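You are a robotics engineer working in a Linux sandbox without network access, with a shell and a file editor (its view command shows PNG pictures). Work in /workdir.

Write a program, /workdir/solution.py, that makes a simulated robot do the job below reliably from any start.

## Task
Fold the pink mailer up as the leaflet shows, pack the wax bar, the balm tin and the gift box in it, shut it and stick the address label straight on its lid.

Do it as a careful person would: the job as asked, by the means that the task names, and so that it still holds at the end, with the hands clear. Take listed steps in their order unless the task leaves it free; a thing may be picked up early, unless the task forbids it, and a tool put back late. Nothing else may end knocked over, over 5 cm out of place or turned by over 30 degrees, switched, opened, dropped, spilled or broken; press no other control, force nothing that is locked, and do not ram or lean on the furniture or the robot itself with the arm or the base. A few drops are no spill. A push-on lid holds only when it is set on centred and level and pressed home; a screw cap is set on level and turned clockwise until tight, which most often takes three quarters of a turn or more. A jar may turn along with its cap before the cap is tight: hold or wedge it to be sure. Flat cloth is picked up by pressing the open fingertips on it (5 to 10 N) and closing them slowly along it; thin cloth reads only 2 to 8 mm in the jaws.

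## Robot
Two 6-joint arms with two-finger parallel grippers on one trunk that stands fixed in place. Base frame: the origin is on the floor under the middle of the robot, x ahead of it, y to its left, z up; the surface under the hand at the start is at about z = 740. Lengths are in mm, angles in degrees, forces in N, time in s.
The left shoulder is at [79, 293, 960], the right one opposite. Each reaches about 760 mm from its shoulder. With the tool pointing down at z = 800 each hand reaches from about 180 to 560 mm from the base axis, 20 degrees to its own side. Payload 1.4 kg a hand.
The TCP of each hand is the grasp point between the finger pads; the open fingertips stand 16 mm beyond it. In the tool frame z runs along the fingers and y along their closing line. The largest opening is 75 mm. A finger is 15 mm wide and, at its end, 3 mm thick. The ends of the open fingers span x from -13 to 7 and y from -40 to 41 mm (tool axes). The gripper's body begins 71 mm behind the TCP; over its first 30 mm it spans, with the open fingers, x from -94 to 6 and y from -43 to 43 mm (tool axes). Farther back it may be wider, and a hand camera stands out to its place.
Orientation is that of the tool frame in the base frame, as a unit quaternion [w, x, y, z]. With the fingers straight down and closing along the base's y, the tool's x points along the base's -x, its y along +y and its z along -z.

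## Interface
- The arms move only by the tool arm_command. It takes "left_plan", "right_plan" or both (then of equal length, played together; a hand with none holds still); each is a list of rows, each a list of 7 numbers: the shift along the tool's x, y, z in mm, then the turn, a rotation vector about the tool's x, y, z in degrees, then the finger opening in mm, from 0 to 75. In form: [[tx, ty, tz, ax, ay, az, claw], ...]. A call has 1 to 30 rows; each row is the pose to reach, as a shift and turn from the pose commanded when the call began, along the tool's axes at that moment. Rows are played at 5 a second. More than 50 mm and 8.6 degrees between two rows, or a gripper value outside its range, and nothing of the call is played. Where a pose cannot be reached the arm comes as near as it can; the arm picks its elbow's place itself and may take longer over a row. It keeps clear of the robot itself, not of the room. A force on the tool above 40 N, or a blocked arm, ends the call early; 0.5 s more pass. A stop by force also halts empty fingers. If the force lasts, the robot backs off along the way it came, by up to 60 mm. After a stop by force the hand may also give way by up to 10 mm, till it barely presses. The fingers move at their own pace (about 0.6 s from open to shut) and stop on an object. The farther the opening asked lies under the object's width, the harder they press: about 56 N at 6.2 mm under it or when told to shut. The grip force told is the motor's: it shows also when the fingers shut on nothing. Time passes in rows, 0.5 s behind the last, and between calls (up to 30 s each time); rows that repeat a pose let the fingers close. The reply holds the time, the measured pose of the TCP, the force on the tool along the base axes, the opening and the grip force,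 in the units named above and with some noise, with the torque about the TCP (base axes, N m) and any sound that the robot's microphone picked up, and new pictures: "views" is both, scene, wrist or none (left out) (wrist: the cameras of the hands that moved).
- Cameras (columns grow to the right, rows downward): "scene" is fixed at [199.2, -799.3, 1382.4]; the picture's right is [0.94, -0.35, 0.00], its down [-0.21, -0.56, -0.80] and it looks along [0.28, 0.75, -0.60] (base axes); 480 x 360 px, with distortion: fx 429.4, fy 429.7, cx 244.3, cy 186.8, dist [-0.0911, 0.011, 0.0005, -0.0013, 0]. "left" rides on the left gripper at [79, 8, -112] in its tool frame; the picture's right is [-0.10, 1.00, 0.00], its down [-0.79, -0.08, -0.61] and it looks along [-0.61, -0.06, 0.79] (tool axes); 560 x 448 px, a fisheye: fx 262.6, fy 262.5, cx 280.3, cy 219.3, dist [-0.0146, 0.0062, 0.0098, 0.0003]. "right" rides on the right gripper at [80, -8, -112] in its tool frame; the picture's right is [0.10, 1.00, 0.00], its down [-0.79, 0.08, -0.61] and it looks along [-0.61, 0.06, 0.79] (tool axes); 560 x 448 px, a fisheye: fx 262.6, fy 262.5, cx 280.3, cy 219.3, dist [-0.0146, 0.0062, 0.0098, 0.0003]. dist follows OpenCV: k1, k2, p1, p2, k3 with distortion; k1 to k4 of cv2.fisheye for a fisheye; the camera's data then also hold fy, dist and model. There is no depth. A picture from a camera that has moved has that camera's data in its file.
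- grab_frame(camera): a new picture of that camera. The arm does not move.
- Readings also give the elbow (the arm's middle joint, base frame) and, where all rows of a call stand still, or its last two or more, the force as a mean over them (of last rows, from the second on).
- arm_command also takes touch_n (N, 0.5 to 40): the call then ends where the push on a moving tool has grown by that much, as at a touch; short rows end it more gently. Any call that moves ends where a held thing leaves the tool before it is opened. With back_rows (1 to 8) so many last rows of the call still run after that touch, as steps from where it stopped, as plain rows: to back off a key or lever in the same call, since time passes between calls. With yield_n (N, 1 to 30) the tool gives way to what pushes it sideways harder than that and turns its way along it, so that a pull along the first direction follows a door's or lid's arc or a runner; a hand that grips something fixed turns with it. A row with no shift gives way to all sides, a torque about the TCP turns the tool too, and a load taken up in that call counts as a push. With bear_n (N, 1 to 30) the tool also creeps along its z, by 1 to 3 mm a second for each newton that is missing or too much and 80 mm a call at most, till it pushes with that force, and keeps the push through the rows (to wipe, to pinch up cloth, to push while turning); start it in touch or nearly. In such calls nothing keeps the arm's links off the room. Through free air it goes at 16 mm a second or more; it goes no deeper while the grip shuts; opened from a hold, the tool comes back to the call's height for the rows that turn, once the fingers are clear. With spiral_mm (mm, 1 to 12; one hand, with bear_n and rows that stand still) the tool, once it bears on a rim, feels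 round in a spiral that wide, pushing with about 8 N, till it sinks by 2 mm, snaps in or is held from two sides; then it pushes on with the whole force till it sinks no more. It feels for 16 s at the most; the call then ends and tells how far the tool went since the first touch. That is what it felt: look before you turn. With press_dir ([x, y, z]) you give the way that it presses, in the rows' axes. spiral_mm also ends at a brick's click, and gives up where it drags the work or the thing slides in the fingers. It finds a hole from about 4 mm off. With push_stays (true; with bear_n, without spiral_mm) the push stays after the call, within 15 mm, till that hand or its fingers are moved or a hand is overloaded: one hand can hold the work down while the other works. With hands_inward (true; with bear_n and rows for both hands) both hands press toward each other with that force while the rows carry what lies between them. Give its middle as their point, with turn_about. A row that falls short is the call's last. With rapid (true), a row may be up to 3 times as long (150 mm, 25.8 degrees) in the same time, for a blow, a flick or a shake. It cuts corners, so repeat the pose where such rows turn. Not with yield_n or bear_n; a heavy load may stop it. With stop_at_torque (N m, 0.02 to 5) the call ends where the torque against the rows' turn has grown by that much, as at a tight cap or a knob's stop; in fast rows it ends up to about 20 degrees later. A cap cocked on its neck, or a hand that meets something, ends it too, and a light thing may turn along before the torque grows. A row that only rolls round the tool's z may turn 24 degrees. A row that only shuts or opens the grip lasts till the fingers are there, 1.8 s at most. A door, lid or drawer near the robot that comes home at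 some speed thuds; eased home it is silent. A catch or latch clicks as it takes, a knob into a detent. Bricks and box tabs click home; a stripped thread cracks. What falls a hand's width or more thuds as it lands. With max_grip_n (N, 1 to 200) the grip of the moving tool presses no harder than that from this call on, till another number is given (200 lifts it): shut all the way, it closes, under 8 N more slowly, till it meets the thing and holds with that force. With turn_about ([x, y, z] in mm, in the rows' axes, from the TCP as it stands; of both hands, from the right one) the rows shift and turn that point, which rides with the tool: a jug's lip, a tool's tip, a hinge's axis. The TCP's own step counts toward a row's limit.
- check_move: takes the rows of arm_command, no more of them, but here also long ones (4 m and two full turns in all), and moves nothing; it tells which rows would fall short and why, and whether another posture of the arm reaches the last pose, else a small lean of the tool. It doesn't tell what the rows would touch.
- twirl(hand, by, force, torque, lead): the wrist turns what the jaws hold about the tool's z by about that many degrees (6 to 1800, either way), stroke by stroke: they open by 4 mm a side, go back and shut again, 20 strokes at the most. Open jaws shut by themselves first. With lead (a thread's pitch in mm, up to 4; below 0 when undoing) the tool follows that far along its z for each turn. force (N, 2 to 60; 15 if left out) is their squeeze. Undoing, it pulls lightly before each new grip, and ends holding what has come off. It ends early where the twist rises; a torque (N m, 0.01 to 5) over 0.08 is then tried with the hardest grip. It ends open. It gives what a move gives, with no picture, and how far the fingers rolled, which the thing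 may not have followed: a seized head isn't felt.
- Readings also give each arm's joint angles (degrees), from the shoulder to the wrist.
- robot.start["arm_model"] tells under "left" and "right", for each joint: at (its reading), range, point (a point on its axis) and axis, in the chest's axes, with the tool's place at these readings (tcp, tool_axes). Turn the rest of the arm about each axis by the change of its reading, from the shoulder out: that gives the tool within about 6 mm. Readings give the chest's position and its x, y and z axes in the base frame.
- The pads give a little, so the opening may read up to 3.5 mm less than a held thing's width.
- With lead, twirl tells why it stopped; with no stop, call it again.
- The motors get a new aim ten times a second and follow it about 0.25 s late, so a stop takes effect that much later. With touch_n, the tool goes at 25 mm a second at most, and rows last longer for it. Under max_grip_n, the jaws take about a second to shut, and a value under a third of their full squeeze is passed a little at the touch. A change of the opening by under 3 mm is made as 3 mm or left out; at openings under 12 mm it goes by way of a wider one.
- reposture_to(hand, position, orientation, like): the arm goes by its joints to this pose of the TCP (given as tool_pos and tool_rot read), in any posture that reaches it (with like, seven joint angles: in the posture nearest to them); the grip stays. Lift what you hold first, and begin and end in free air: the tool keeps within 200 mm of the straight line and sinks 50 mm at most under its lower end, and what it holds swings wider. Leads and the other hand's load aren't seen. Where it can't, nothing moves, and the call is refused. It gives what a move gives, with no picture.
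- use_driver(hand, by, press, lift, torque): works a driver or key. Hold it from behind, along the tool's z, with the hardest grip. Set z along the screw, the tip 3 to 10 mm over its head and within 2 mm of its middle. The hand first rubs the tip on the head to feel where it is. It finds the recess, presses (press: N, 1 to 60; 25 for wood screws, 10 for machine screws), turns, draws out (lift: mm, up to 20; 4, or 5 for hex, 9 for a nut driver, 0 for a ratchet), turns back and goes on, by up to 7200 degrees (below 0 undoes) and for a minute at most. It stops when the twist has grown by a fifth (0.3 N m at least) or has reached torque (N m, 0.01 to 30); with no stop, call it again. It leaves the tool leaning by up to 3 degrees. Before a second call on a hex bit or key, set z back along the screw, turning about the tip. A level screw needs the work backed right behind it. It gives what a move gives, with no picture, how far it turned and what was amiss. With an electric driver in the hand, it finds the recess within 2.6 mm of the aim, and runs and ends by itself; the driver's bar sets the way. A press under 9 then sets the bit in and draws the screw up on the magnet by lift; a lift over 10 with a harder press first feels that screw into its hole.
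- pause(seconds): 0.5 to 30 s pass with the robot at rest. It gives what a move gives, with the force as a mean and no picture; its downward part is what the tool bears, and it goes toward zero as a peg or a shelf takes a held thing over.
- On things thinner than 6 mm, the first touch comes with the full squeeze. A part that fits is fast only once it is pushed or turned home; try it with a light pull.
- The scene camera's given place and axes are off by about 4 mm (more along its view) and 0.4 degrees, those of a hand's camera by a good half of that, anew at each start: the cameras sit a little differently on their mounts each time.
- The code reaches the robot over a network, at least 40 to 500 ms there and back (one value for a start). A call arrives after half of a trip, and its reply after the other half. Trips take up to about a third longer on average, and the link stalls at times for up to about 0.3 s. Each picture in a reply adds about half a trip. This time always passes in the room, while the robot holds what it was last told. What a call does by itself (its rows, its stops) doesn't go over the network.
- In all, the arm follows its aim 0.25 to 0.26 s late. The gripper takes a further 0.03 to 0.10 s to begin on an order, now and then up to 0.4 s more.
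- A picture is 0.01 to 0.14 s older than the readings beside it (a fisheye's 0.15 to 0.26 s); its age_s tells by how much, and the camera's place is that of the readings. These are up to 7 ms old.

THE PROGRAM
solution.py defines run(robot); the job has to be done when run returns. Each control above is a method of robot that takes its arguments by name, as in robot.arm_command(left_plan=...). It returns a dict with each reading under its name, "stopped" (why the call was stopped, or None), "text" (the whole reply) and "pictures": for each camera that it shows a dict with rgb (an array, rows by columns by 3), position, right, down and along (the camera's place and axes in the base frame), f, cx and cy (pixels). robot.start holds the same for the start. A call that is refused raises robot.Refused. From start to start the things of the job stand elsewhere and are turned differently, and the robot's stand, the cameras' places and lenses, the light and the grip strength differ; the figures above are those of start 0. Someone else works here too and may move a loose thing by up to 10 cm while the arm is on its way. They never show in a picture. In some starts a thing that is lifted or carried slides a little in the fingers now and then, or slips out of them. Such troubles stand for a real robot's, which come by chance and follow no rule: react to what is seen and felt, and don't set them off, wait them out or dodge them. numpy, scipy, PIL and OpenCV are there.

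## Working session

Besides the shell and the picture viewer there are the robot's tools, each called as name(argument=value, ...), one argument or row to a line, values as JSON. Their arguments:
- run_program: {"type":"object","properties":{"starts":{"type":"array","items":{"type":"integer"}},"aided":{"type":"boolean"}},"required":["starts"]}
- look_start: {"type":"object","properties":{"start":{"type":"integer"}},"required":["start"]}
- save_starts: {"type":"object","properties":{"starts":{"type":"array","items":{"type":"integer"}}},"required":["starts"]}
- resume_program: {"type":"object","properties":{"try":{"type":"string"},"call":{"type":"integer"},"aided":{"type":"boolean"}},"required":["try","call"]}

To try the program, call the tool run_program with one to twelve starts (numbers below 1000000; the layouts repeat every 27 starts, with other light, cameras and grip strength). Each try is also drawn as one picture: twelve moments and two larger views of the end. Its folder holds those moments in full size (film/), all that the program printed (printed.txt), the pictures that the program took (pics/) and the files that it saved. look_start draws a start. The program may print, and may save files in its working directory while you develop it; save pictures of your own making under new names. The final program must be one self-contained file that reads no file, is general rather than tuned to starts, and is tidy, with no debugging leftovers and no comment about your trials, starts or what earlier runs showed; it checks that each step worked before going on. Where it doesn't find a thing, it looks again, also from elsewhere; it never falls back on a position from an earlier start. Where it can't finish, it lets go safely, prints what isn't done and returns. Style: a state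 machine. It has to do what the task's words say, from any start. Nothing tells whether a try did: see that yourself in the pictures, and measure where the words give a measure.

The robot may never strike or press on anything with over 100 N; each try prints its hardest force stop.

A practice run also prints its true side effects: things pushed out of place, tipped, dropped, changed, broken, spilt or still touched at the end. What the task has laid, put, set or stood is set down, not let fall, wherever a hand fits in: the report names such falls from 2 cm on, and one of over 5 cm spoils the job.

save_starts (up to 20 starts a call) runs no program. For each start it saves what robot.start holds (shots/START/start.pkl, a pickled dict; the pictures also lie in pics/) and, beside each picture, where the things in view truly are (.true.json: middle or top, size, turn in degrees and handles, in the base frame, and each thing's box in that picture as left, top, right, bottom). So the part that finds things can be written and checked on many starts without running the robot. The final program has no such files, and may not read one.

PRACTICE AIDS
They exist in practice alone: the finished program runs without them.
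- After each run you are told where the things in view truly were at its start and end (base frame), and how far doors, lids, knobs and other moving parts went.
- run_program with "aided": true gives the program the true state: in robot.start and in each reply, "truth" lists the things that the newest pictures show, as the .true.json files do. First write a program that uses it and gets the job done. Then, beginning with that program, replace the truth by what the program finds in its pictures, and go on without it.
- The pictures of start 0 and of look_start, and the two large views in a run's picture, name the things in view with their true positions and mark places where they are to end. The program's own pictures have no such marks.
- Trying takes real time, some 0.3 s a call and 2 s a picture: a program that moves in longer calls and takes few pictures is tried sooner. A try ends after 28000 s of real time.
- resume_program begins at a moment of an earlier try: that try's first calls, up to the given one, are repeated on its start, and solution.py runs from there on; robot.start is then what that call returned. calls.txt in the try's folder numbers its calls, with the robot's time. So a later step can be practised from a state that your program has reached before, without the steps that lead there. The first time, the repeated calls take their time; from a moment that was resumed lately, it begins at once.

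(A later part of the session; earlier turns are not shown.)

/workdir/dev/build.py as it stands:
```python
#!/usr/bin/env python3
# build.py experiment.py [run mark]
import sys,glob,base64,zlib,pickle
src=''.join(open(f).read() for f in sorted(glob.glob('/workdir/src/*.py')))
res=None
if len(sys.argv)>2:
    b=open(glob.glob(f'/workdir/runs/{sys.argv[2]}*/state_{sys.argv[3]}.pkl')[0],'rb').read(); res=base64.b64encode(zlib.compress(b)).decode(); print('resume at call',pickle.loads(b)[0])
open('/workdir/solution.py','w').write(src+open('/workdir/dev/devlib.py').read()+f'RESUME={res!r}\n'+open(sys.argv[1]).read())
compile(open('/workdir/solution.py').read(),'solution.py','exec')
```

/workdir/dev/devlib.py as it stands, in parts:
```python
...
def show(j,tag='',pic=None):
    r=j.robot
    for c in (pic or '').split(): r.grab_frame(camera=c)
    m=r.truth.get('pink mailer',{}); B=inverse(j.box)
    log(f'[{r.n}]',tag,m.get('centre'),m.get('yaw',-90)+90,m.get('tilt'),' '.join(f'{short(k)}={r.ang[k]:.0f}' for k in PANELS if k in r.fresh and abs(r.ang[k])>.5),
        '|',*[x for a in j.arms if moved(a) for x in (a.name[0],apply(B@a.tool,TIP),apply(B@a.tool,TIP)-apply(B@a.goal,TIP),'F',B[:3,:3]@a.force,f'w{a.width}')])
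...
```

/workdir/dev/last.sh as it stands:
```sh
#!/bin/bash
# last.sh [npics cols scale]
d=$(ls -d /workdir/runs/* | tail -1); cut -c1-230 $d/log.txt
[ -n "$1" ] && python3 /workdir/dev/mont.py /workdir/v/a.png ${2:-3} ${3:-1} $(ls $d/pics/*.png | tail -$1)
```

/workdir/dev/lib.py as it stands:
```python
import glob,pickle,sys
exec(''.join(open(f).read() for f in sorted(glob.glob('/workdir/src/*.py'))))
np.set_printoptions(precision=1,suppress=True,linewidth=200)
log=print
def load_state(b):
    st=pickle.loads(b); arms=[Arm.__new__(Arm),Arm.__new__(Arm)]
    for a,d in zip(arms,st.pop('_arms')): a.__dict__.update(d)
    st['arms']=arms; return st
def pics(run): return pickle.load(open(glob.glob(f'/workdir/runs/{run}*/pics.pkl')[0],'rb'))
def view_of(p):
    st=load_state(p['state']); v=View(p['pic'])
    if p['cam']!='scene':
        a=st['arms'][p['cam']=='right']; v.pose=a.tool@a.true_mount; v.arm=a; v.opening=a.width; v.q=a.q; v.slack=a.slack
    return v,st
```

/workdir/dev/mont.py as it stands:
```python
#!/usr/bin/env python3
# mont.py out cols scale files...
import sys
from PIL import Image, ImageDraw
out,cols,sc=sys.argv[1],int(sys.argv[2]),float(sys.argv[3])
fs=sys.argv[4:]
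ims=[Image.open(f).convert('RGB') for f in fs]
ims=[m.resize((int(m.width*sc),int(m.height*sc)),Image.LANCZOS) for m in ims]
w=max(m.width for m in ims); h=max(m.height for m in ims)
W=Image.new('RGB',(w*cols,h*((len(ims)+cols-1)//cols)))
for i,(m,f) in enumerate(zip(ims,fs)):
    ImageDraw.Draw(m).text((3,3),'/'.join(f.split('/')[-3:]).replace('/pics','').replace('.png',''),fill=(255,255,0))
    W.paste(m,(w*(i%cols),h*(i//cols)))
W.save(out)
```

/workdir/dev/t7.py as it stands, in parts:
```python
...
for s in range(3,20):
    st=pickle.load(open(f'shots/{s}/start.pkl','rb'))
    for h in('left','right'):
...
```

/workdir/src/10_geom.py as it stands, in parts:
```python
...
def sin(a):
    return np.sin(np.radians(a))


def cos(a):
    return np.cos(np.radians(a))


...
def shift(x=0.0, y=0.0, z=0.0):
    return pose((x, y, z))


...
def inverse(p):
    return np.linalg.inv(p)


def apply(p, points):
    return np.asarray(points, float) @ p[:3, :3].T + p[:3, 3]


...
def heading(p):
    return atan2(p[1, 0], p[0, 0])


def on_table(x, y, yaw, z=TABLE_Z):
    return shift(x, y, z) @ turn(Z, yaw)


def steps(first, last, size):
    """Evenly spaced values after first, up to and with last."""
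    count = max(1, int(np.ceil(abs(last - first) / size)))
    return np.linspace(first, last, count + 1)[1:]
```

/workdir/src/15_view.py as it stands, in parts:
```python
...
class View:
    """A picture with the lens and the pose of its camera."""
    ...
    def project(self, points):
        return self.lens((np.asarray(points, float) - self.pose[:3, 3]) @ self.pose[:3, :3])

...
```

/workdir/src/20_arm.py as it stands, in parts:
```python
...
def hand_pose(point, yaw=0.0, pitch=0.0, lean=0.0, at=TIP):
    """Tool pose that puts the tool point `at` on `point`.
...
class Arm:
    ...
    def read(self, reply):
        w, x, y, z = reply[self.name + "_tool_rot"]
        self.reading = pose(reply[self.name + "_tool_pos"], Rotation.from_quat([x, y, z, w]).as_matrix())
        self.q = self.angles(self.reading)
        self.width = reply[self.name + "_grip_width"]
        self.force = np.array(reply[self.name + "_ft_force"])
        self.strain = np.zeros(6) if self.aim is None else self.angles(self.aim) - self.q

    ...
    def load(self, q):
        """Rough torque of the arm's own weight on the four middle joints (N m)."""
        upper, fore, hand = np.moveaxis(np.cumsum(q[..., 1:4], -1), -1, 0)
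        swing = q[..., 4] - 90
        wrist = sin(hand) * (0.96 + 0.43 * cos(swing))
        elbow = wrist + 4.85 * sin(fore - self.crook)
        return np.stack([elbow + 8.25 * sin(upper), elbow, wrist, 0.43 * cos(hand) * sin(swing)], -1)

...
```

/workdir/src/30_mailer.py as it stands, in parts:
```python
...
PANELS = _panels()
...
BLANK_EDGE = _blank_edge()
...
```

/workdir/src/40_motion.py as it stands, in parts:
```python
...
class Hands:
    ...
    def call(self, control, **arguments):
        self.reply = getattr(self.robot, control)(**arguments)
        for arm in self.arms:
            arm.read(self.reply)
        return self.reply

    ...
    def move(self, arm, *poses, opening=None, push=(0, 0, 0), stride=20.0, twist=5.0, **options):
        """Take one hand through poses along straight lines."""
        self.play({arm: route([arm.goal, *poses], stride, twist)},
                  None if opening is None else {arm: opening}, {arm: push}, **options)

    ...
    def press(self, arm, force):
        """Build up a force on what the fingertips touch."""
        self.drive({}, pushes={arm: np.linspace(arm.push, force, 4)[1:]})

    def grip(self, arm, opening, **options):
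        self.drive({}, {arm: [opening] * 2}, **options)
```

resume_program(
  try="014_start13",
  call=59,
  aided=true,
)

```text
start 13: the program ran to its end; ended at 201 s after 21 calls; force stops 0; side effects: order box is still touched; order box left side is still touched; picture: runs/015_start13/film.png
truly, at the start (base frame, mm): pink mailer middle [380.0, -39.0, 741.0], turned -100.0 degrees; wax bar middle [434.0, 320.0, 753.0], turned -90.0 degrees; pink mailer inside top [384.0, -39.0, 743.0], turned -100.0 degrees; balm tin middle [346.0, 315.0, 753.0], turned -79.0 degrees; gift box middle [522.0, 325.0, 753.0], turned -83.0 degrees; address label middle [439.0, -390.0, 815.0], turned -100.0 degrees; pink mailer left inner wall middle [415.0, 155.0, 741.0], turned to 0.0 degrees (shut 90.0, open 0.0); pink mailer left wall top middle [409.0, 121.0, 741.0], turned to 0.0 degrees (shut 90.0, open 0.0); pink mailer left front ear middle [315.0, 90.0, 741.0], turned to -0.0 degrees (shut 90.0, open 0.0); order tray middle [434.0, 320.0, 744.0], turned -87.0 degrees; pink mailer left outer wall middle [403.0, 85.0, 741.0], turned to -0.0 degrees (shut 90.0, open 0.0); label feeder middle [476.0, -396.0, 777.0], turned -100.0 degrees; pink mailer left back ear middle [487.0, 59.0, 741.0], turned to 0.0 degrees (shut 90.0, open 0.0); pink mailer right inner wall middle [345.0, -233.0, 741.0], turned to 0.0 degrees (shut 90.0, open 0.0); pink mailer front wall middle [293.0, -23.0, 741.0], turned to 0.0 degrees (shut 90.0, open 0.0); pink mailer right wall top middle [351.0, -198.0, 741.0], turned to 0.0 degrees (shut 90.0, open 0.0)
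truly, at the end (base frame, mm): pink mailer middle [380.0, -39.0, 741.0], turned -100.0 degrees; pink mailer inside top [384.0, -39.0, 743.0], turned -100.0 degrees; balm tin middle [346.0, 315.0, 753.0], turned -79.0 degrees; address label middle [439.0, -390.0, 815.0], turned -100.0 degrees; pink mailer left wall top middle [399.0, 65.0, 809.0], turned to -1.3 degrees (shut 90.0, open 0.0); pink mailer left outer wall middle [398.0, 59.0, 774.0], turned to 80.2 degrees (shut 90.0, open 0.0); pink mailer left inner wall middle [401.0, 72.0, 843.0], turned to -1.3 degrees (shut 90.0, open 0.0); pink mailer right outer wall middle [358.0, -163.0, 741.0], turned to 0.0 degrees (shut 90.0, open 0.0); pink mailer front wall middle [293.0, -23.0, 742.0], turned to 0.0 degrees (shut 90.0, open 0.0); pink mailer back wall middle [468.0, -55.0, 741.0], turned to -0.0 degrees (shut 90.0, open 0.0); pink mailer left back ear middle [487.0, 59.0, 742.0], turned to 0.0 degrees (shut 90.0, open 0.0); pink mailer left front ear middle [315.0, 90.0, 742.0], turned to 0.0 degrees (shut 90.0, open 0.0); pink mailer right front ear middle [273.0, -136.0, 742.0], turned to 0.0 degrees (shut 90.0, open 0.0); pink mailer right back ear middle [446.0, -168.0, 742.0], turned to 0.0 degrees (shut 90.0, open 0.0); pink mailer right wall top middle [351.0, -198.0, 741.0], turned to -0.0 degrees (shut 90.0, open 0.0); pink mailer right inner wall middle [345.0, -233.0, 741.0], turned to 0.0 degrees (shut 90.0, open 0.0)
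truly, parts that move: pink mailer left inner wall turns from 90 (shut) to 0 (open) degrees: 0 at the start, -1.3 to 9.1 on the way, -1.3 at the end; pink mailer left wall top turns from 90 (shut) to 0 (open) degrees: 0 at the start, -1.6 to 10 on the way, -1.3 at the end; pink mailer left front ear turns from 90 (shut) to 0 (open) degrees: -0 at the start, -0 to -0 on the way, 0 at the end; pink mailer left outer wall turns from 90 (shut) to 0 (open) degrees: -0 at the start, -0 to 119.2 on the way, 80.2 at the end; pink mailer left back ear turns from 90 (shut) to 0 (open) degrees: 0 at the start, 0 to 0 on the way, 0 at the end; pink mailer right inner wall turns from 90 (shut) to 0 (open) degrees: 0 at the start, 0 to 0 on the way, 0 at the end; pink mailer front wall turns from 90 (shut) to 0 (open) degrees: 0 at the start, 0 to 0 on the way, 0 at the end; pink mailer right wall top turns from 90 (shut) to 0 (open) degrees: 0 at the start, 0 to 0 on the way, -0 at the end
```

```bash
cd /workdir && dev/last.sh 6 3 0.8
```

```text
[61] slid [380.0, -39.0, 741.0] -10.0 0 LO=39 LT=7 LI=7 | l [  1.5 159.5  94.4] [-0.5  5.4 -3. ] F [-0.4  1.6  0.8] w40.1 r [ -2.6 -31.6   0.6] [-2.6 -1.6  0.6] F [-1.2 -0.6 16.5] w69.9
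[63] down [380.0, -39.0, 741.0] -10.0 0 LO=17 LT=1 LI=1 | l [  1.3 194.9  22. ] [-0.7  1.2 -2.2] F [-2.1 -0.5  1.3] w39.9
[64] out [380.0, -39.0, 741.0] -10.0 0 LO=16 LT=1 LI=1 | l [  2.1 228.4  26.9] [ 0.1 -0.1 -0.3] F [-2.8 -0.8  0.9] w39.9
[66] 50 [380.0, -39.0, 741.0] -10.0 0 LO=53 LT=6 LI=5 | l [  2.4 128.   42.4] [0.4 2.6 4.1] F [ 1.6  1.1 -1. ] w0.0
[67] to 70 [380.0, -39.0, 741.0] -10.0 0 LO=66 | l [  2.  115.2  45.9] [ 0.   4.8 -1.1] F [ 2.   2.7 -0.2] w0.0
[ 0.9 -1.6  0.3 -0.6 -0.3  1. ]
[69] back 25 [380.0, -39.0, 741.0] -10.0 0 LO=48 LT=4 LI=4 | l [  3.  142.2  28.5] [1.  3.6 7.4] F [-3.2  2.   3.3] w0.0
[70] to 90 [380.0, -39.0, 741.0] -10.0 0 LO=83 | l [-0.2 99.9 46.6] [-2.2  6.6 -3.4] F [1.3 1.7 0.2] w0.0
[ 0.9 -1.7  0.2 -1.1 -0.   1.3]
[72] back 45 [380.0, -39.0, 741.0] -10.0 0 LO=59 LT=2 LI=1 | l [  1.2 128.8  34.4] [-0.8  0.2 -1. ] F [-1.8 -0.5  0.2] w0.0
[73] to 110 [380.0, -39.0, 741.0] -10.0 0 LO=105 LT=-1 | l [-1.4 83.1 40.8] [-3.4  6.9 -6.2] F [-0.7  2.8  1.5] w0.0
[ 0.9  0.9  0.6 -1.8  0.   1.5]
[75] back 65 [380.0, -39.0, 741.0] -10.0 0 LO=68 | l [  1.7 114.9  43.7] [-0.3  0.5 -1.6] F [-2.4 -0.5  0.9] w0.0
[76] to 125 [380.0, -39.0, 741.0] -10.0 0 LO=119 LT=-2 LI=-1 | l [ 0.  71.4 39.1] [-2.   6.8 -1.8] F [-1.3  2.4  2. ] w0.0
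[ 1.   1.6  0.2 -1.4  0.4  1.3]
[78] back 80 [380.0, -39.0, 741.0] -10.0 0 LO=80 LT=-1 LI=-1 | l [  3.9 103.6  49.6] [1.9 1.6 0.3] F [-1.9 -0.7  0.4] w0.0
[79] wait [380.0, -39.0, 741.0] -10.0 0 LO=80 LT=-1 LI=-1 |
[80] wait [380.0, -39.0, 741.0] -10.0 0 LO=80 LT=-1 LI=-1 |
real 115.76 cpu 0.67 pics 6
```

View /workdir/v/a.png

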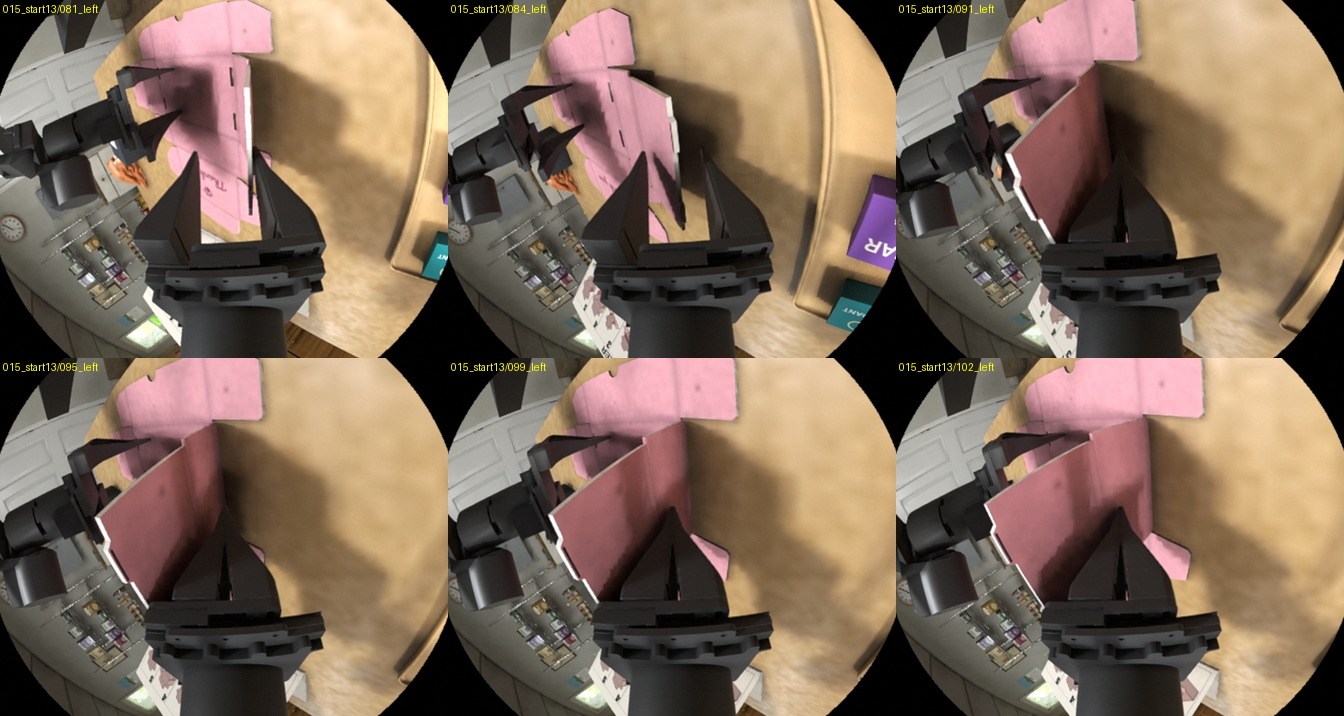

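```bash
cd /workdir && cat > exp/e5.py <<'E'
Job=Base
def experiment(j):
    L,R=j.arms
    B=j.box; H=lambda *a,**k:B@hand_pose(*a,**k); V=lambda *v:B[:3,:3]@v
    P=lambda a,r,lean=-45,at=(0,20,16):H((5,93.3+r*cos(a),r*sin(a)),0,0,lean,at=at)
    j.move(L,P(45,126),P(48,112),stride=5); j.move(L,P(30,112),P(15,115),P(5,115),P(5,150),stride=12); j.grip(L,0)
    j.move(R,H((0,-30,15),90,20),H((0,-85,15),90,30),H((0,-85,-1),90,30)); j.press(R,-12*Z)
    Q=lambda a,r:P(a,r,np.interp(a,[100,150],[-45,-15]),(0,0,16))
    j.move(L,Q(2,150),Q(3,110),Q(20,90),Q(35,70),Q(50,50),stride=12); last=50; show(j,50)
    for top in (95,120,140,160,178):
        j.move(L,*[Q(a,50) for a in steps(last,top,10)],stride=8); show(j,f'to {top}')
        last=min(top-60,70); j.move(L,*[Q(a,50) for a in steps(top,last,10)],B@shift(y=25)@inverse(B)@Q(last,50),stride=8); show(j,f'back {last}','left')
    for i in range(2): j.call('pause',seconds=10); show(j,'wait')
E
python3 dev/build.py exp/e5.py 014 under
```

```text
resume at call 59
```

resume_program(
  try="014_start13",
  call=59,
  aided=true,
)

```text
start 13: the program ran to its end; ended at 215 s after 23 calls; force stops 0; side effects: order box is still touched; picture: runs/016_start13/film.png
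truly, at the start (base frame, mm): pink mailer middle [380.0, -39.0, 741.0], turned -100.0 degrees; wax bar middle [434.0, 320.0, 753.0], turned -90.0 degrees; pink mailer inside top [384.0, -39.0, 743.0], turned -100.0 degrees; balm tin middle [346.0, 315.0, 753.0], turned -79.0 degrees; gift box middle [522.0, 325.0, 753.0], turned -83.0 degrees; address label middle [439.0, -390.0, 815.0], turned -100.0 degrees; pink mailer left inner wall middle [415.0, 155.0, 741.0], turned to 0.0 degrees (shut 90.0, open 0.0); pink mailer left wall top middle [409.0, 121.0, 741.0], turned to 0.0 degrees (shut 90.0, open 0.0); pink mailer left front ear middle [315.0, 90.0, 741.0], turned to -0.0 degrees (shut 90.0, open 0.0); order tray middle [434.0, 320.0, 744.0], turned -87.0 degrees; pink mailer left outer wall middle [403.0, 85.0, 741.0], turned to -0.0 degrees (shut 90.0, open 0.0); label feeder middle [476.0, -396.0, 777.0], turned -100.0 degrees; pink mailer left back ear middle [487.0, 59.0, 741.0], turned to 0.0 degrees (shut 90.0, open 0.0); pink mailer right inner wall middle [345.0, -233.0, 741.0], turned to 0.0 degrees (shut 90.0, open 0.0); pink mailer front wall middle [293.0, -23.0, 741.0], turned to 0.0 degrees (shut 90.0, open 0.0); pink mailer right wall top middle [351.0, -198.0, 741.0], turned to 0.0 degrees (shut 90.0, open 0.0)
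truly, at the end (base frame, mm): pink mailer middle [381.0, -39.0, 742.0], turned -101.0 degrees; pink mailer inside top [385.0, -39.0, 743.0], turned -101.0 degrees; balm tin middle [346.0, 315.0, 753.0], turned -79.0 degrees; gift box middle [522.0, 325.0, 753.0], turned -83.0 degrees; address label middle [439.0, -390.0, 815.0], turned -100.0 degrees; pink mailer right outer wall middle [358.0, -162.0, 742.0], turned to 0.2 degrees (shut 90.0, open 0.0); pink mailer left wall top middle [400.0, 63.0, 809.0], turned to -0.0 degrees (shut 90.0, open 0.0); pink mailer left outer wall middle [399.0, 58.0, 774.0], turned to 82.0 degrees (shut 90.0, open 0.0); pink mailer left inner wall middle [401.0, 67.0, 844.0], turned to 0.1 degrees (shut 90.0, open 0.0); pink mailer right wall top middle [351.0, -198.0, 742.0], turned to -0.0 degrees (shut 90.0, open 0.0); pink mailer right front ear middle [274.0, -136.0, 742.0], turned to 0.2 degrees (shut 90.0, open 0.0); pink mailer right back ear middle [446.0, -168.0, 742.0], turned to 0.2 degrees (shut 90.0, open 0.0); pink mailer right inner wall middle [345.0, -232.0, 742.0], turned to -0.0 degrees (shut 90.0, open 0.0); pink mailer left back ear middle [488.0, 58.0, 742.0], turned to -0.0 degrees (shut 90.0, open 0.0); pink mailer left front ear middle [316.0, 91.0, 742.0], turned to -0.0 degrees (shut 90.0, open 0.0); pink mailer front wall middle [294.0, -22.0, 742.0], turned to 0.0 degrees (shut 90.0, open 0.0)
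truly, parts that move: pink mailer left inner wall turns from 90 (shut) to 0 (open) degrees: 0 at the start, -0.4 to 8.6 on the way, 0.1 at the end; pink mailer left wall top turns from 90 (shut) to 0 (open) degrees: 0 at the start, -0.6 to 9.5 on the way, -0 at the end; pink mailer left front ear turns from 90 (shut) to 0 (open) degrees: -0 at the start, -0 to -0 on the way, -0 at the end; pink mailer left outer wall turns from 90 (shut) to 0 (open) degrees: -0 at the start, -0 to 141.9 on the way, 82 at the end; pink mailer left back ear turns from 90 (shut) to 0 (open) degrees: 0 at the start, 0 to 0 on the way, -0 at the end; pink mailer right inner wall turns from 90 (shut) to 0 (open) degrees: 0 at the start, 0 to 0 on the way, -0 at the end; pink mailer front wall turns from 90 (shut) to 0 (open) degrees: 0 at the start, 0 to 0 on the way, 0 at the end; pink mailer right wall top turns from 90 (shut) to 0 (open) degrees: 0 at the start, 0 to 0 on the way, -0 at the end
```

```bash
cd /workdir && dev/last.sh
```

```text
[65] 50 [380.0, -39.0, 741.0] -10.0 0 LO=50 LT=8 LI=7 | l [  0.9 129.7  38.3] [-1.1  4.3 -0. ] F [1.4 2.1 0.2] w0.0 r [ -1.1 -87.1   1.2] [-1.1 -2.1  2.2] F [-1.5 -1.8 17.9] w69.9
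[66] to 95 [381.0, -39.0, 742.0] -10.0 0 LO=89 LT=-1 | l [ 0.6 95.  47.8] [-1.4  6.  -2. ] F [ 1.4  1.9 -0.6] w0.0
[68] back 35 [381.0, -39.0, 742.0] -10.0 0 LO=43 LT=1 LI=1 | l [  2.  159.5  28.8] [-0.   0.3  0.1] F [-2.2 -0.5  0.7] w0.0
[69] to 120 [381.0, -39.0, 741.0] -10.0 0 LO=115 | l [ 3.2 72.  47.9] [1.2 3.7 4.6] F [-0.7  2.1  0.2] w0.0
[71] back 60 [381.0, -39.0, 742.0] -10.0 0 LO=58 | l [  2.6 143.9  43. ] [ 0.6  0.6 -0.3] F [-1.8 -0.7  0.5] w0.0
[72] to 140 [381.0, -39.0, 741.0] -11.0 0 LO=138 | l [ 2.9 53.8 36.3] [ 0.9 -1.2  4.2] F [-1.8  1.   2.5] w0.0
[74] back 70 [381.0, -39.0, 742.0] -11.0 0 LO=71 | l [  1.4 136.1  45.2] [-0.6  0.7 -1.8] F [-2.7 -1.4 -0.1] w0.0
[75] to 160 [381.0, -39.0, 741.0] -11.0 0 LO=141 | l [ 4.2 50.2 34.4] [ 2.2  3.9 17.3] F [-3.4  4.5  8.5] w0.0
[77] back 70 [381.0, -39.0, 742.0] -11.0 0 LO=78 | l [  1.8 134.9  46.1] [-0.2 -0.5 -0.9] F [-1.7 -1.   1.3] w0.0
[78] to 178 [381.0, -39.0, 741.0] -11.0 0 LO=142 | l [ 3.  50.4 31.7] [ 1.   7.1 30. ] F [-1.5  5.2 14.9] w0.0
[80] back 70 [381.0, -39.0, 742.0] -11.0 0 LO=82 | l [  1.8 135.5  45.9] [-0.2  0.1 -1.1] F [-3.3 -1.1  0.4] w0.0
[81] wait [381.0, -39.0, 742.0] -11.0 0 LO=82 |
[82] wait [381.0, -39.0, 742.0] -11.0 0 LO=82 |
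real 125.0 cpu 0.67 pics 5
```

```bash
cd /workdir && python3 - <<'E'
s=open('exp/e5.py').read()
s=s[:s.index('    for top in')]+'''    for top,wait in ((96,0),(96,0),(96,8),(96,30),(145,10),(145,30)):
        j.move(L,*[Q(a,50) for a in steps(last,top,10)],stride=12)
        if wait: j.call('pause',seconds=wait)
        show(j,f'to {top} {wait}')
        last=50 if top<100 else 70; j.move(L,*[Q(a,50) for a in steps(top,last,10)],B@shift(y=25)@inverse(B)@Q(last,50),stride=12); show(j,f'back {last}')
    for i in range(1): j.call('pause',seconds=20); show(j,'wait')
'''
open('exp/e5.py','w').write(s)
E
python3 dev/build.py exp/e5.py 014 under
```

```text
resume at call 59
```

resume_program(
  try="014_start13",
  call=59,
  aided=true,
)

```text
start 13: the program ran to its end; ended at 282 s after 23 calls; force stops 0; side effects: order box is still touched; picture: runs/017_start13/film.png
truly, at the start (base frame, mm): pink mailer middle [380.0, -39.0, 741.0], turned -100.0 degrees; wax bar middle [434.0, 320.0, 753.0], turned -90.0 degrees; pink mailer inside top [384.0, -39.0, 743.0], turned -100.0 degrees; balm tin middle [346.0, 315.0, 753.0], turned -79.0 degrees; gift box middle [522.0, 325.0, 753.0], turned -83.0 degrees; address label middle [439.0, -390.0, 815.0], turned -100.0 degrees; pink mailer left inner wall middle [415.0, 155.0, 741.0], turned to 0.0 degrees (shut 90.0, open 0.0); pink mailer left wall top middle [409.0, 121.0, 741.0], turned to 0.0 degrees (shut 90.0, open 0.0); pink mailer left front ear middle [315.0, 90.0, 741.0], turned to -0.0 degrees (shut 90.0, open 0.0); order tray middle [434.0, 320.0, 744.0], turned -87.0 degrees; pink mailer left outer wall middle [403.0, 85.0, 741.0], turned to -0.0 degrees (shut 90.0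, open 0.0); label feeder middle [476.0, -396.0, 777.0], turned -100.0 degrees; pink mailer left back ear middle [487.0, 59.0, 741.0], turned to 0.0 degrees (shut 90.0, open 0.0); pink mailer right inner wall middle [345.0, -233.0, 741.0], turned to 0.0 degrees (shut 90.0, open 0.0); pink mailer front wall middle [293.0, -23.0, 741.0], turned to 0.0 degrees (shut 90.0, open 0.0); pink mailer right wall top middle [351.0, -198.0, 741.0], turned to 0.0 degrees (shut 90.0, open 0.0)
truly, at the end (base frame, mm): pink mailer middle [381.0, -39.0, 742.0], turned -101.0 degrees; wax bar middle [434.0, 320.0, 753.0], turned -90.0 degrees; pink mailer inside top [385.0, -39.0, 743.0], turned -101.0 degrees; balm tin middle [346.0, 315.0, 753.0], turned -79.0 degrees; gift box middle [522.0, 325.0, 753.0], turned -83.0 degrees; address label middle [439.0, -390.0, 815.0], turned -100.0 degrees; pink mailer right outer wall middle [358.0, -163.0, 742.0], turned to 0.1 degrees (shut 90.0, open 0.0); pink mailer left wall top middle [400.0, 62.0, 809.0], turned to 1.2 degrees (shut 90.0, open 0.0); pink mailer left outer wall middle [399.0, 57.0, 774.0], turned to 82.2 degrees (shut 90.0, open 0.0); pink mailer left inner wall middle [401.0, 66.0, 845.0], turned to 1.0 degrees (shut 90.0, open 0.0); pink mailer right wall top middle [351.0, -198.0, 742.0], turned to -0.0 degrees (shut 90.0, open 0.0); pink mailer right front ear middle [274.0, -136.0, 742.0], turned to 0.1 degrees (shut 90.0, open 0.0); pink mailer right back ear middle [446.0, -168.0, 742.0], turned to 0.1 degrees (shut 90.0, open 0.0); pink mailer right inner wall middle [345.0, -232.0, 742.0], turned to -0.0 degrees (shut 90.0, open 0.0); pink mailer left back ear middle [488.0, 58.0, 742.0], turned to -0.0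 degrees (shut 90.0, open 0.0); pink mailer left front ear middle [316.0, 91.0, 742.0], turned to -0.0 degrees (shut 90.0, open 0.0)
truly, parts that move: pink mailer left inner wall turns from 90 (shut) to 0 (open) degrees: 0 at the start, -0.2 to 8.6 on the way, 1 at the end; pink mailer left wall top turns from 90 (shut) to 0 (open) degrees: 0 at the start, -0.4 to 9.5 on the way, 1.2 at the end; pink mailer left front ear turns from 90 (shut) to 0 (open) degrees: -0 at the start, -0 to -0 on the way, -0 at the end; pink mailer left outer wall turns from 90 (shut) to 0 (open) degrees: -0 at the start, -0 to 139.3 on the way, 82.2 at the end; pink mailer left back ear turns from 90 (shut) to 0 (open) degrees: 0 at the start, 0 to 0 on the way, -0 at the end; pink mailer right inner wall turns from 90 (shut) to 0 (open) degrees: 0 at the start, 0 to 0 on the way, -0 at the end; pink mailer front wall turns from 90 (shut) to 0 (open) degrees: 0 at the start, 0 to 0 on the way, 0 at the end; pink mailer right wall top turns from 90 (shut) to 0 (open) degrees: 0 at the start, 0 to 0 on the way, -0 at the end
```

```bash
cd /workdir && dev/last.sh
```

```text
[65] 50 [380.0, -39.0, 742.0] -10.0 0 LO=51 LT=7 LI=6 | l [  2.8 129.6  40.6] [0.8 4.2 2.3] F [1.2 1.7 0.6] w0.0 r [ -0.8 -87.3   1.2] [-0.8 -2.3  2.2] F [-1.6 -1.8 18. ] w69.9
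[66] to 96 0 [381.0, -39.0, 742.0] -10.0 0 LO=90 | l [ 1.1 94.6 48.1] [-0.9  6.5 -1.6] F [ 1.5  1.8 -0.6] w0.0
[67] back 50 [381.0, -39.0, 742.0] -10.0 0 LO=48 LT=1 LI=1 | l [  1.4 150.   37. ] [-0.6 -0.4 -1.3] F [-2.2 -0.4  0.6] w0.0
[68] to 96 0 [381.0, -39.0, 742.0] -10.0 0 LO=92 LT=1 LI=1 | l [ 0.9 92.7 48.8] [-1.1  4.6 -1. ] F [ 2.7  2.5 -0.4] w0.0
[69] back 50 [381.0, -39.0, 742.0] -10.0 0 LO=48 LT=1 LI=1 | l [  2.1 151.3  37.4] [ 0.1  0.9 -0.9] F [-2.5 -0.3  1.1] w0.0
[71] to 96 8 [381.0, -39.0, 742.0] -11.0 0 LO=92 LT=1 LI=1 | l [ 1.8 92.4 48.8] [-0.2  4.3 -0.9] F [ 1.5  2.  -0.9] w0.0
[72] back 50 [381.0, -39.0, 742.0] -11.0 0 LO=51 LT=1 LI=1 | l [  1.3 151.5  36.4] [-0.7  1.1 -1.9] F [-1.5 -0.5  1.3] w0.0
[74] to 96 30 [381.0, -39.0, 742.0] -11.0 0 LO=93 LT=1 LI=1 | l [ 1.  91.6 49. ] [-1.   3.5 -0.7] F [ 1.8  1.9 -1.2] w0.0
[75] back 50 [381.0, -39.0, 742.0] -11.0 0 LO=52 LT=1 LI=1 | l [  1.8 151.3  37.7] [-0.2  0.8 -0.6] F [-2.1 -0.5  1. ] w0.0
[77] to 145 10 [381.0, -39.0, 741.0] -11.0 0 LO=139 LT=1 LI=1 | l [ 2.5 53.2 34.6] [0.5 0.8 5.9] F [-2.6  2.6  3.6] w0.0
[78] back 70 [381.0, -39.0, 742.0] -11.0 0 LO=82 LT=1 LI=1 | l [  1.3 136.   46.6] [-0.7  0.6 -0.3] F [-3.1 -1.3 -0.2] w0.0
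[80] to 145 30 [381.0, -39.0, 741.0] -11.0 0 LO=139 LT=1 LI=1 | l [ 3.1 53.1 35.5] [1.1 0.8 6.8] F [-1.9  1.5  2.5] w0.0
[81] back 70 [381.0, -39.0, 742.0] -11.0 0 LO=82 LT=1 LI=1 | l [  1.3 135.8  46.2] [-0.7  0.4 -0.8] F [-2.6 -0.8  1.1] w0.0
[82] wait [381.0, -39.0, 742.0] -11.0 0 LO=82 LT=1 LI=1 |
real 225.38 cpu 0.58 pics 0
```

```bash
cd /workdir && cat > dev/layouts.py <<'E'
exec(open('/workdir/dev/lib.py').read())
import json
LAY={}
for s in range(20):
    seen={}
    for f in glob.glob(f'/workdir/shots/{s}/pics/*.true.json'):
        d=json.load(open(f)); d=d if isinstance(d,list) else d.get('things',d)
        for t in d: seen.setdefault(t['name'],t)
    g=lambda n:on_table(*seen[n]['centre'][:2],seen[n]['yaw']+90) if n in seen else None
    LAY[s]=dict(box=g('pink mailer'),tray=g('order tray'),feeder=g('label feeder'),seen=seen)
E
cat > dev/t11.py <<'E'
exec(open('/workdir/dev/layouts.py').read())
ims=[]
for s,l in LAY.items():
    st=pickle.load(open(f'shots/{s}/start.pkl','rb')); v=View(st['pictures']['scene']); c=3.5
    x,y=np.meshgrid(np.arange(950,50,-c),np.arange(600,-700,-c),indexing='ij'); px=v.project(np.stack([x,y,0*x+740],-1)).astype(np.float32)
    im=cv2.remap(v.rgb,px[...,0],px[...,1],cv2.INTER_LINEAR).astype(np.uint8)
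    f=lambda p:np.int32(np.c_[(600-p[:,1])/c,(950-p[:,0])/c])
    R=lambda a,b:np.array([(a,b,0),(a,-b,0),(-a,-b,0),(-a,b,0)])
    if l['box'] is None: continue
    for p in PANELS.values(): cv2.polylines(im,[f(apply(l['box'],p[3]))],True,(255,0,255))
    o=[]
    for n,r in (('tray',R(140,65)),('feeder',R(59,60))):
        if l[n] is not None:
            cv2.polylines(im,[f(apply(l[n],r))],True,(0,255,0)); e=apply(inverse(l[n])@l['box'],BLANK_EDGE[:,0])[:,:2]
            o+=[n,l[n][:2,3],round(heading(l[n])),(inverse(l['box'])@l[n])[:2,3].round(),'gap',np.linalg.norm(np.maximum(np.abs(e)-r[0,:2],0),axis=1).min().round()]
    for xx in (200,300,700,800): im[int((950-xx)/c),::3]=(255,255,0)
    cv2.putText(im,str(s),(5,20),0,.7,(255,255,255),2); ims.append(im); print(s,l['box'][:2,3],round(heading(l['box'])),*o)
while len(ims)%5: ims.append(ims[0]*0)
cv2.imwrite('v/a.png',np.vstack([np.hstack(ims[i:i+5]) for i in range(0,len(ims),5)])[...,::-1])
E
python3 dev/t11.py
```

```text
0 [362. -96.] 17 tray [435. 245.] 14 [170. 305.] gap 19.0
1 [430. -45.] 16 tray [477. 277.] -3 [134. 297.] gap 29.0 feeder [ 510. -366.] -2 [ -12. -331.] gap 28.0
2 [358. -97.] -10 tray [405. 232.] 5 [-11. 332.] gap 27.0
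3 [412. -94.] -20 tray [451. 249.] 6 [-81. 336.] gap 48.0 feeder [ 457. -422.] 7 [ 154. -293.] gap 48.0
4 [ 452. -150.] 4
5 [ 426. -121.] -19 tray [521. 218.] -26 [-21. 351.] gap 50.0 feeder [ 510. -456.] 15 [ 188. -289.] gap 69.0
6 [ 373. -148.] 25
7 [448. -64.] 16 tray [529. 263.] 4 [168. 292.] gap 24.0 feeder [ 552. -430.] 11 [  -1. -380.] gap 89.0
8 [363.  31.] 24 tray [401. 344.] -13 [162. 270.] gap 18.0
9 [339.  42.] -17
10 [384. -99.] -3
11 [441. -55.] 9
12 [ 387. -116.] 24
13 [380. -39.] -10 tray [434. 320.] 3 [ -9. 363.] gap 59.0 feeder [ 476. -396.] -10 [ 157. -335.] gap 70.0
14 [312. -18.] 16
15 [399. -10.] -13 tray [441. 357.] 17 [-42. 367.] gap 54.0 feeder [ 475. -320.] -20 [ 144. -285.] gap 41.0
16 [462. -56.] 20 tray [532. 314.] -2 [192. 324.] gap 79.0 feeder [ 570. -387.] 21 [ -12. -348.] gap 60.0
17 [418.  46.] 14 tray [534. 371.] -2 [191. 287.] gap 33.0 feeder [ 548. -263.] -30 [  51. -331.] gap 20.0
18 [429. -98.] 12
19 [387.  24.] -14 tray [463. 353.] -3 [ -6. 338.] gap 36.0 feeder [ 502. -343.] -16 [ 200. -328.] gap 102.0
```

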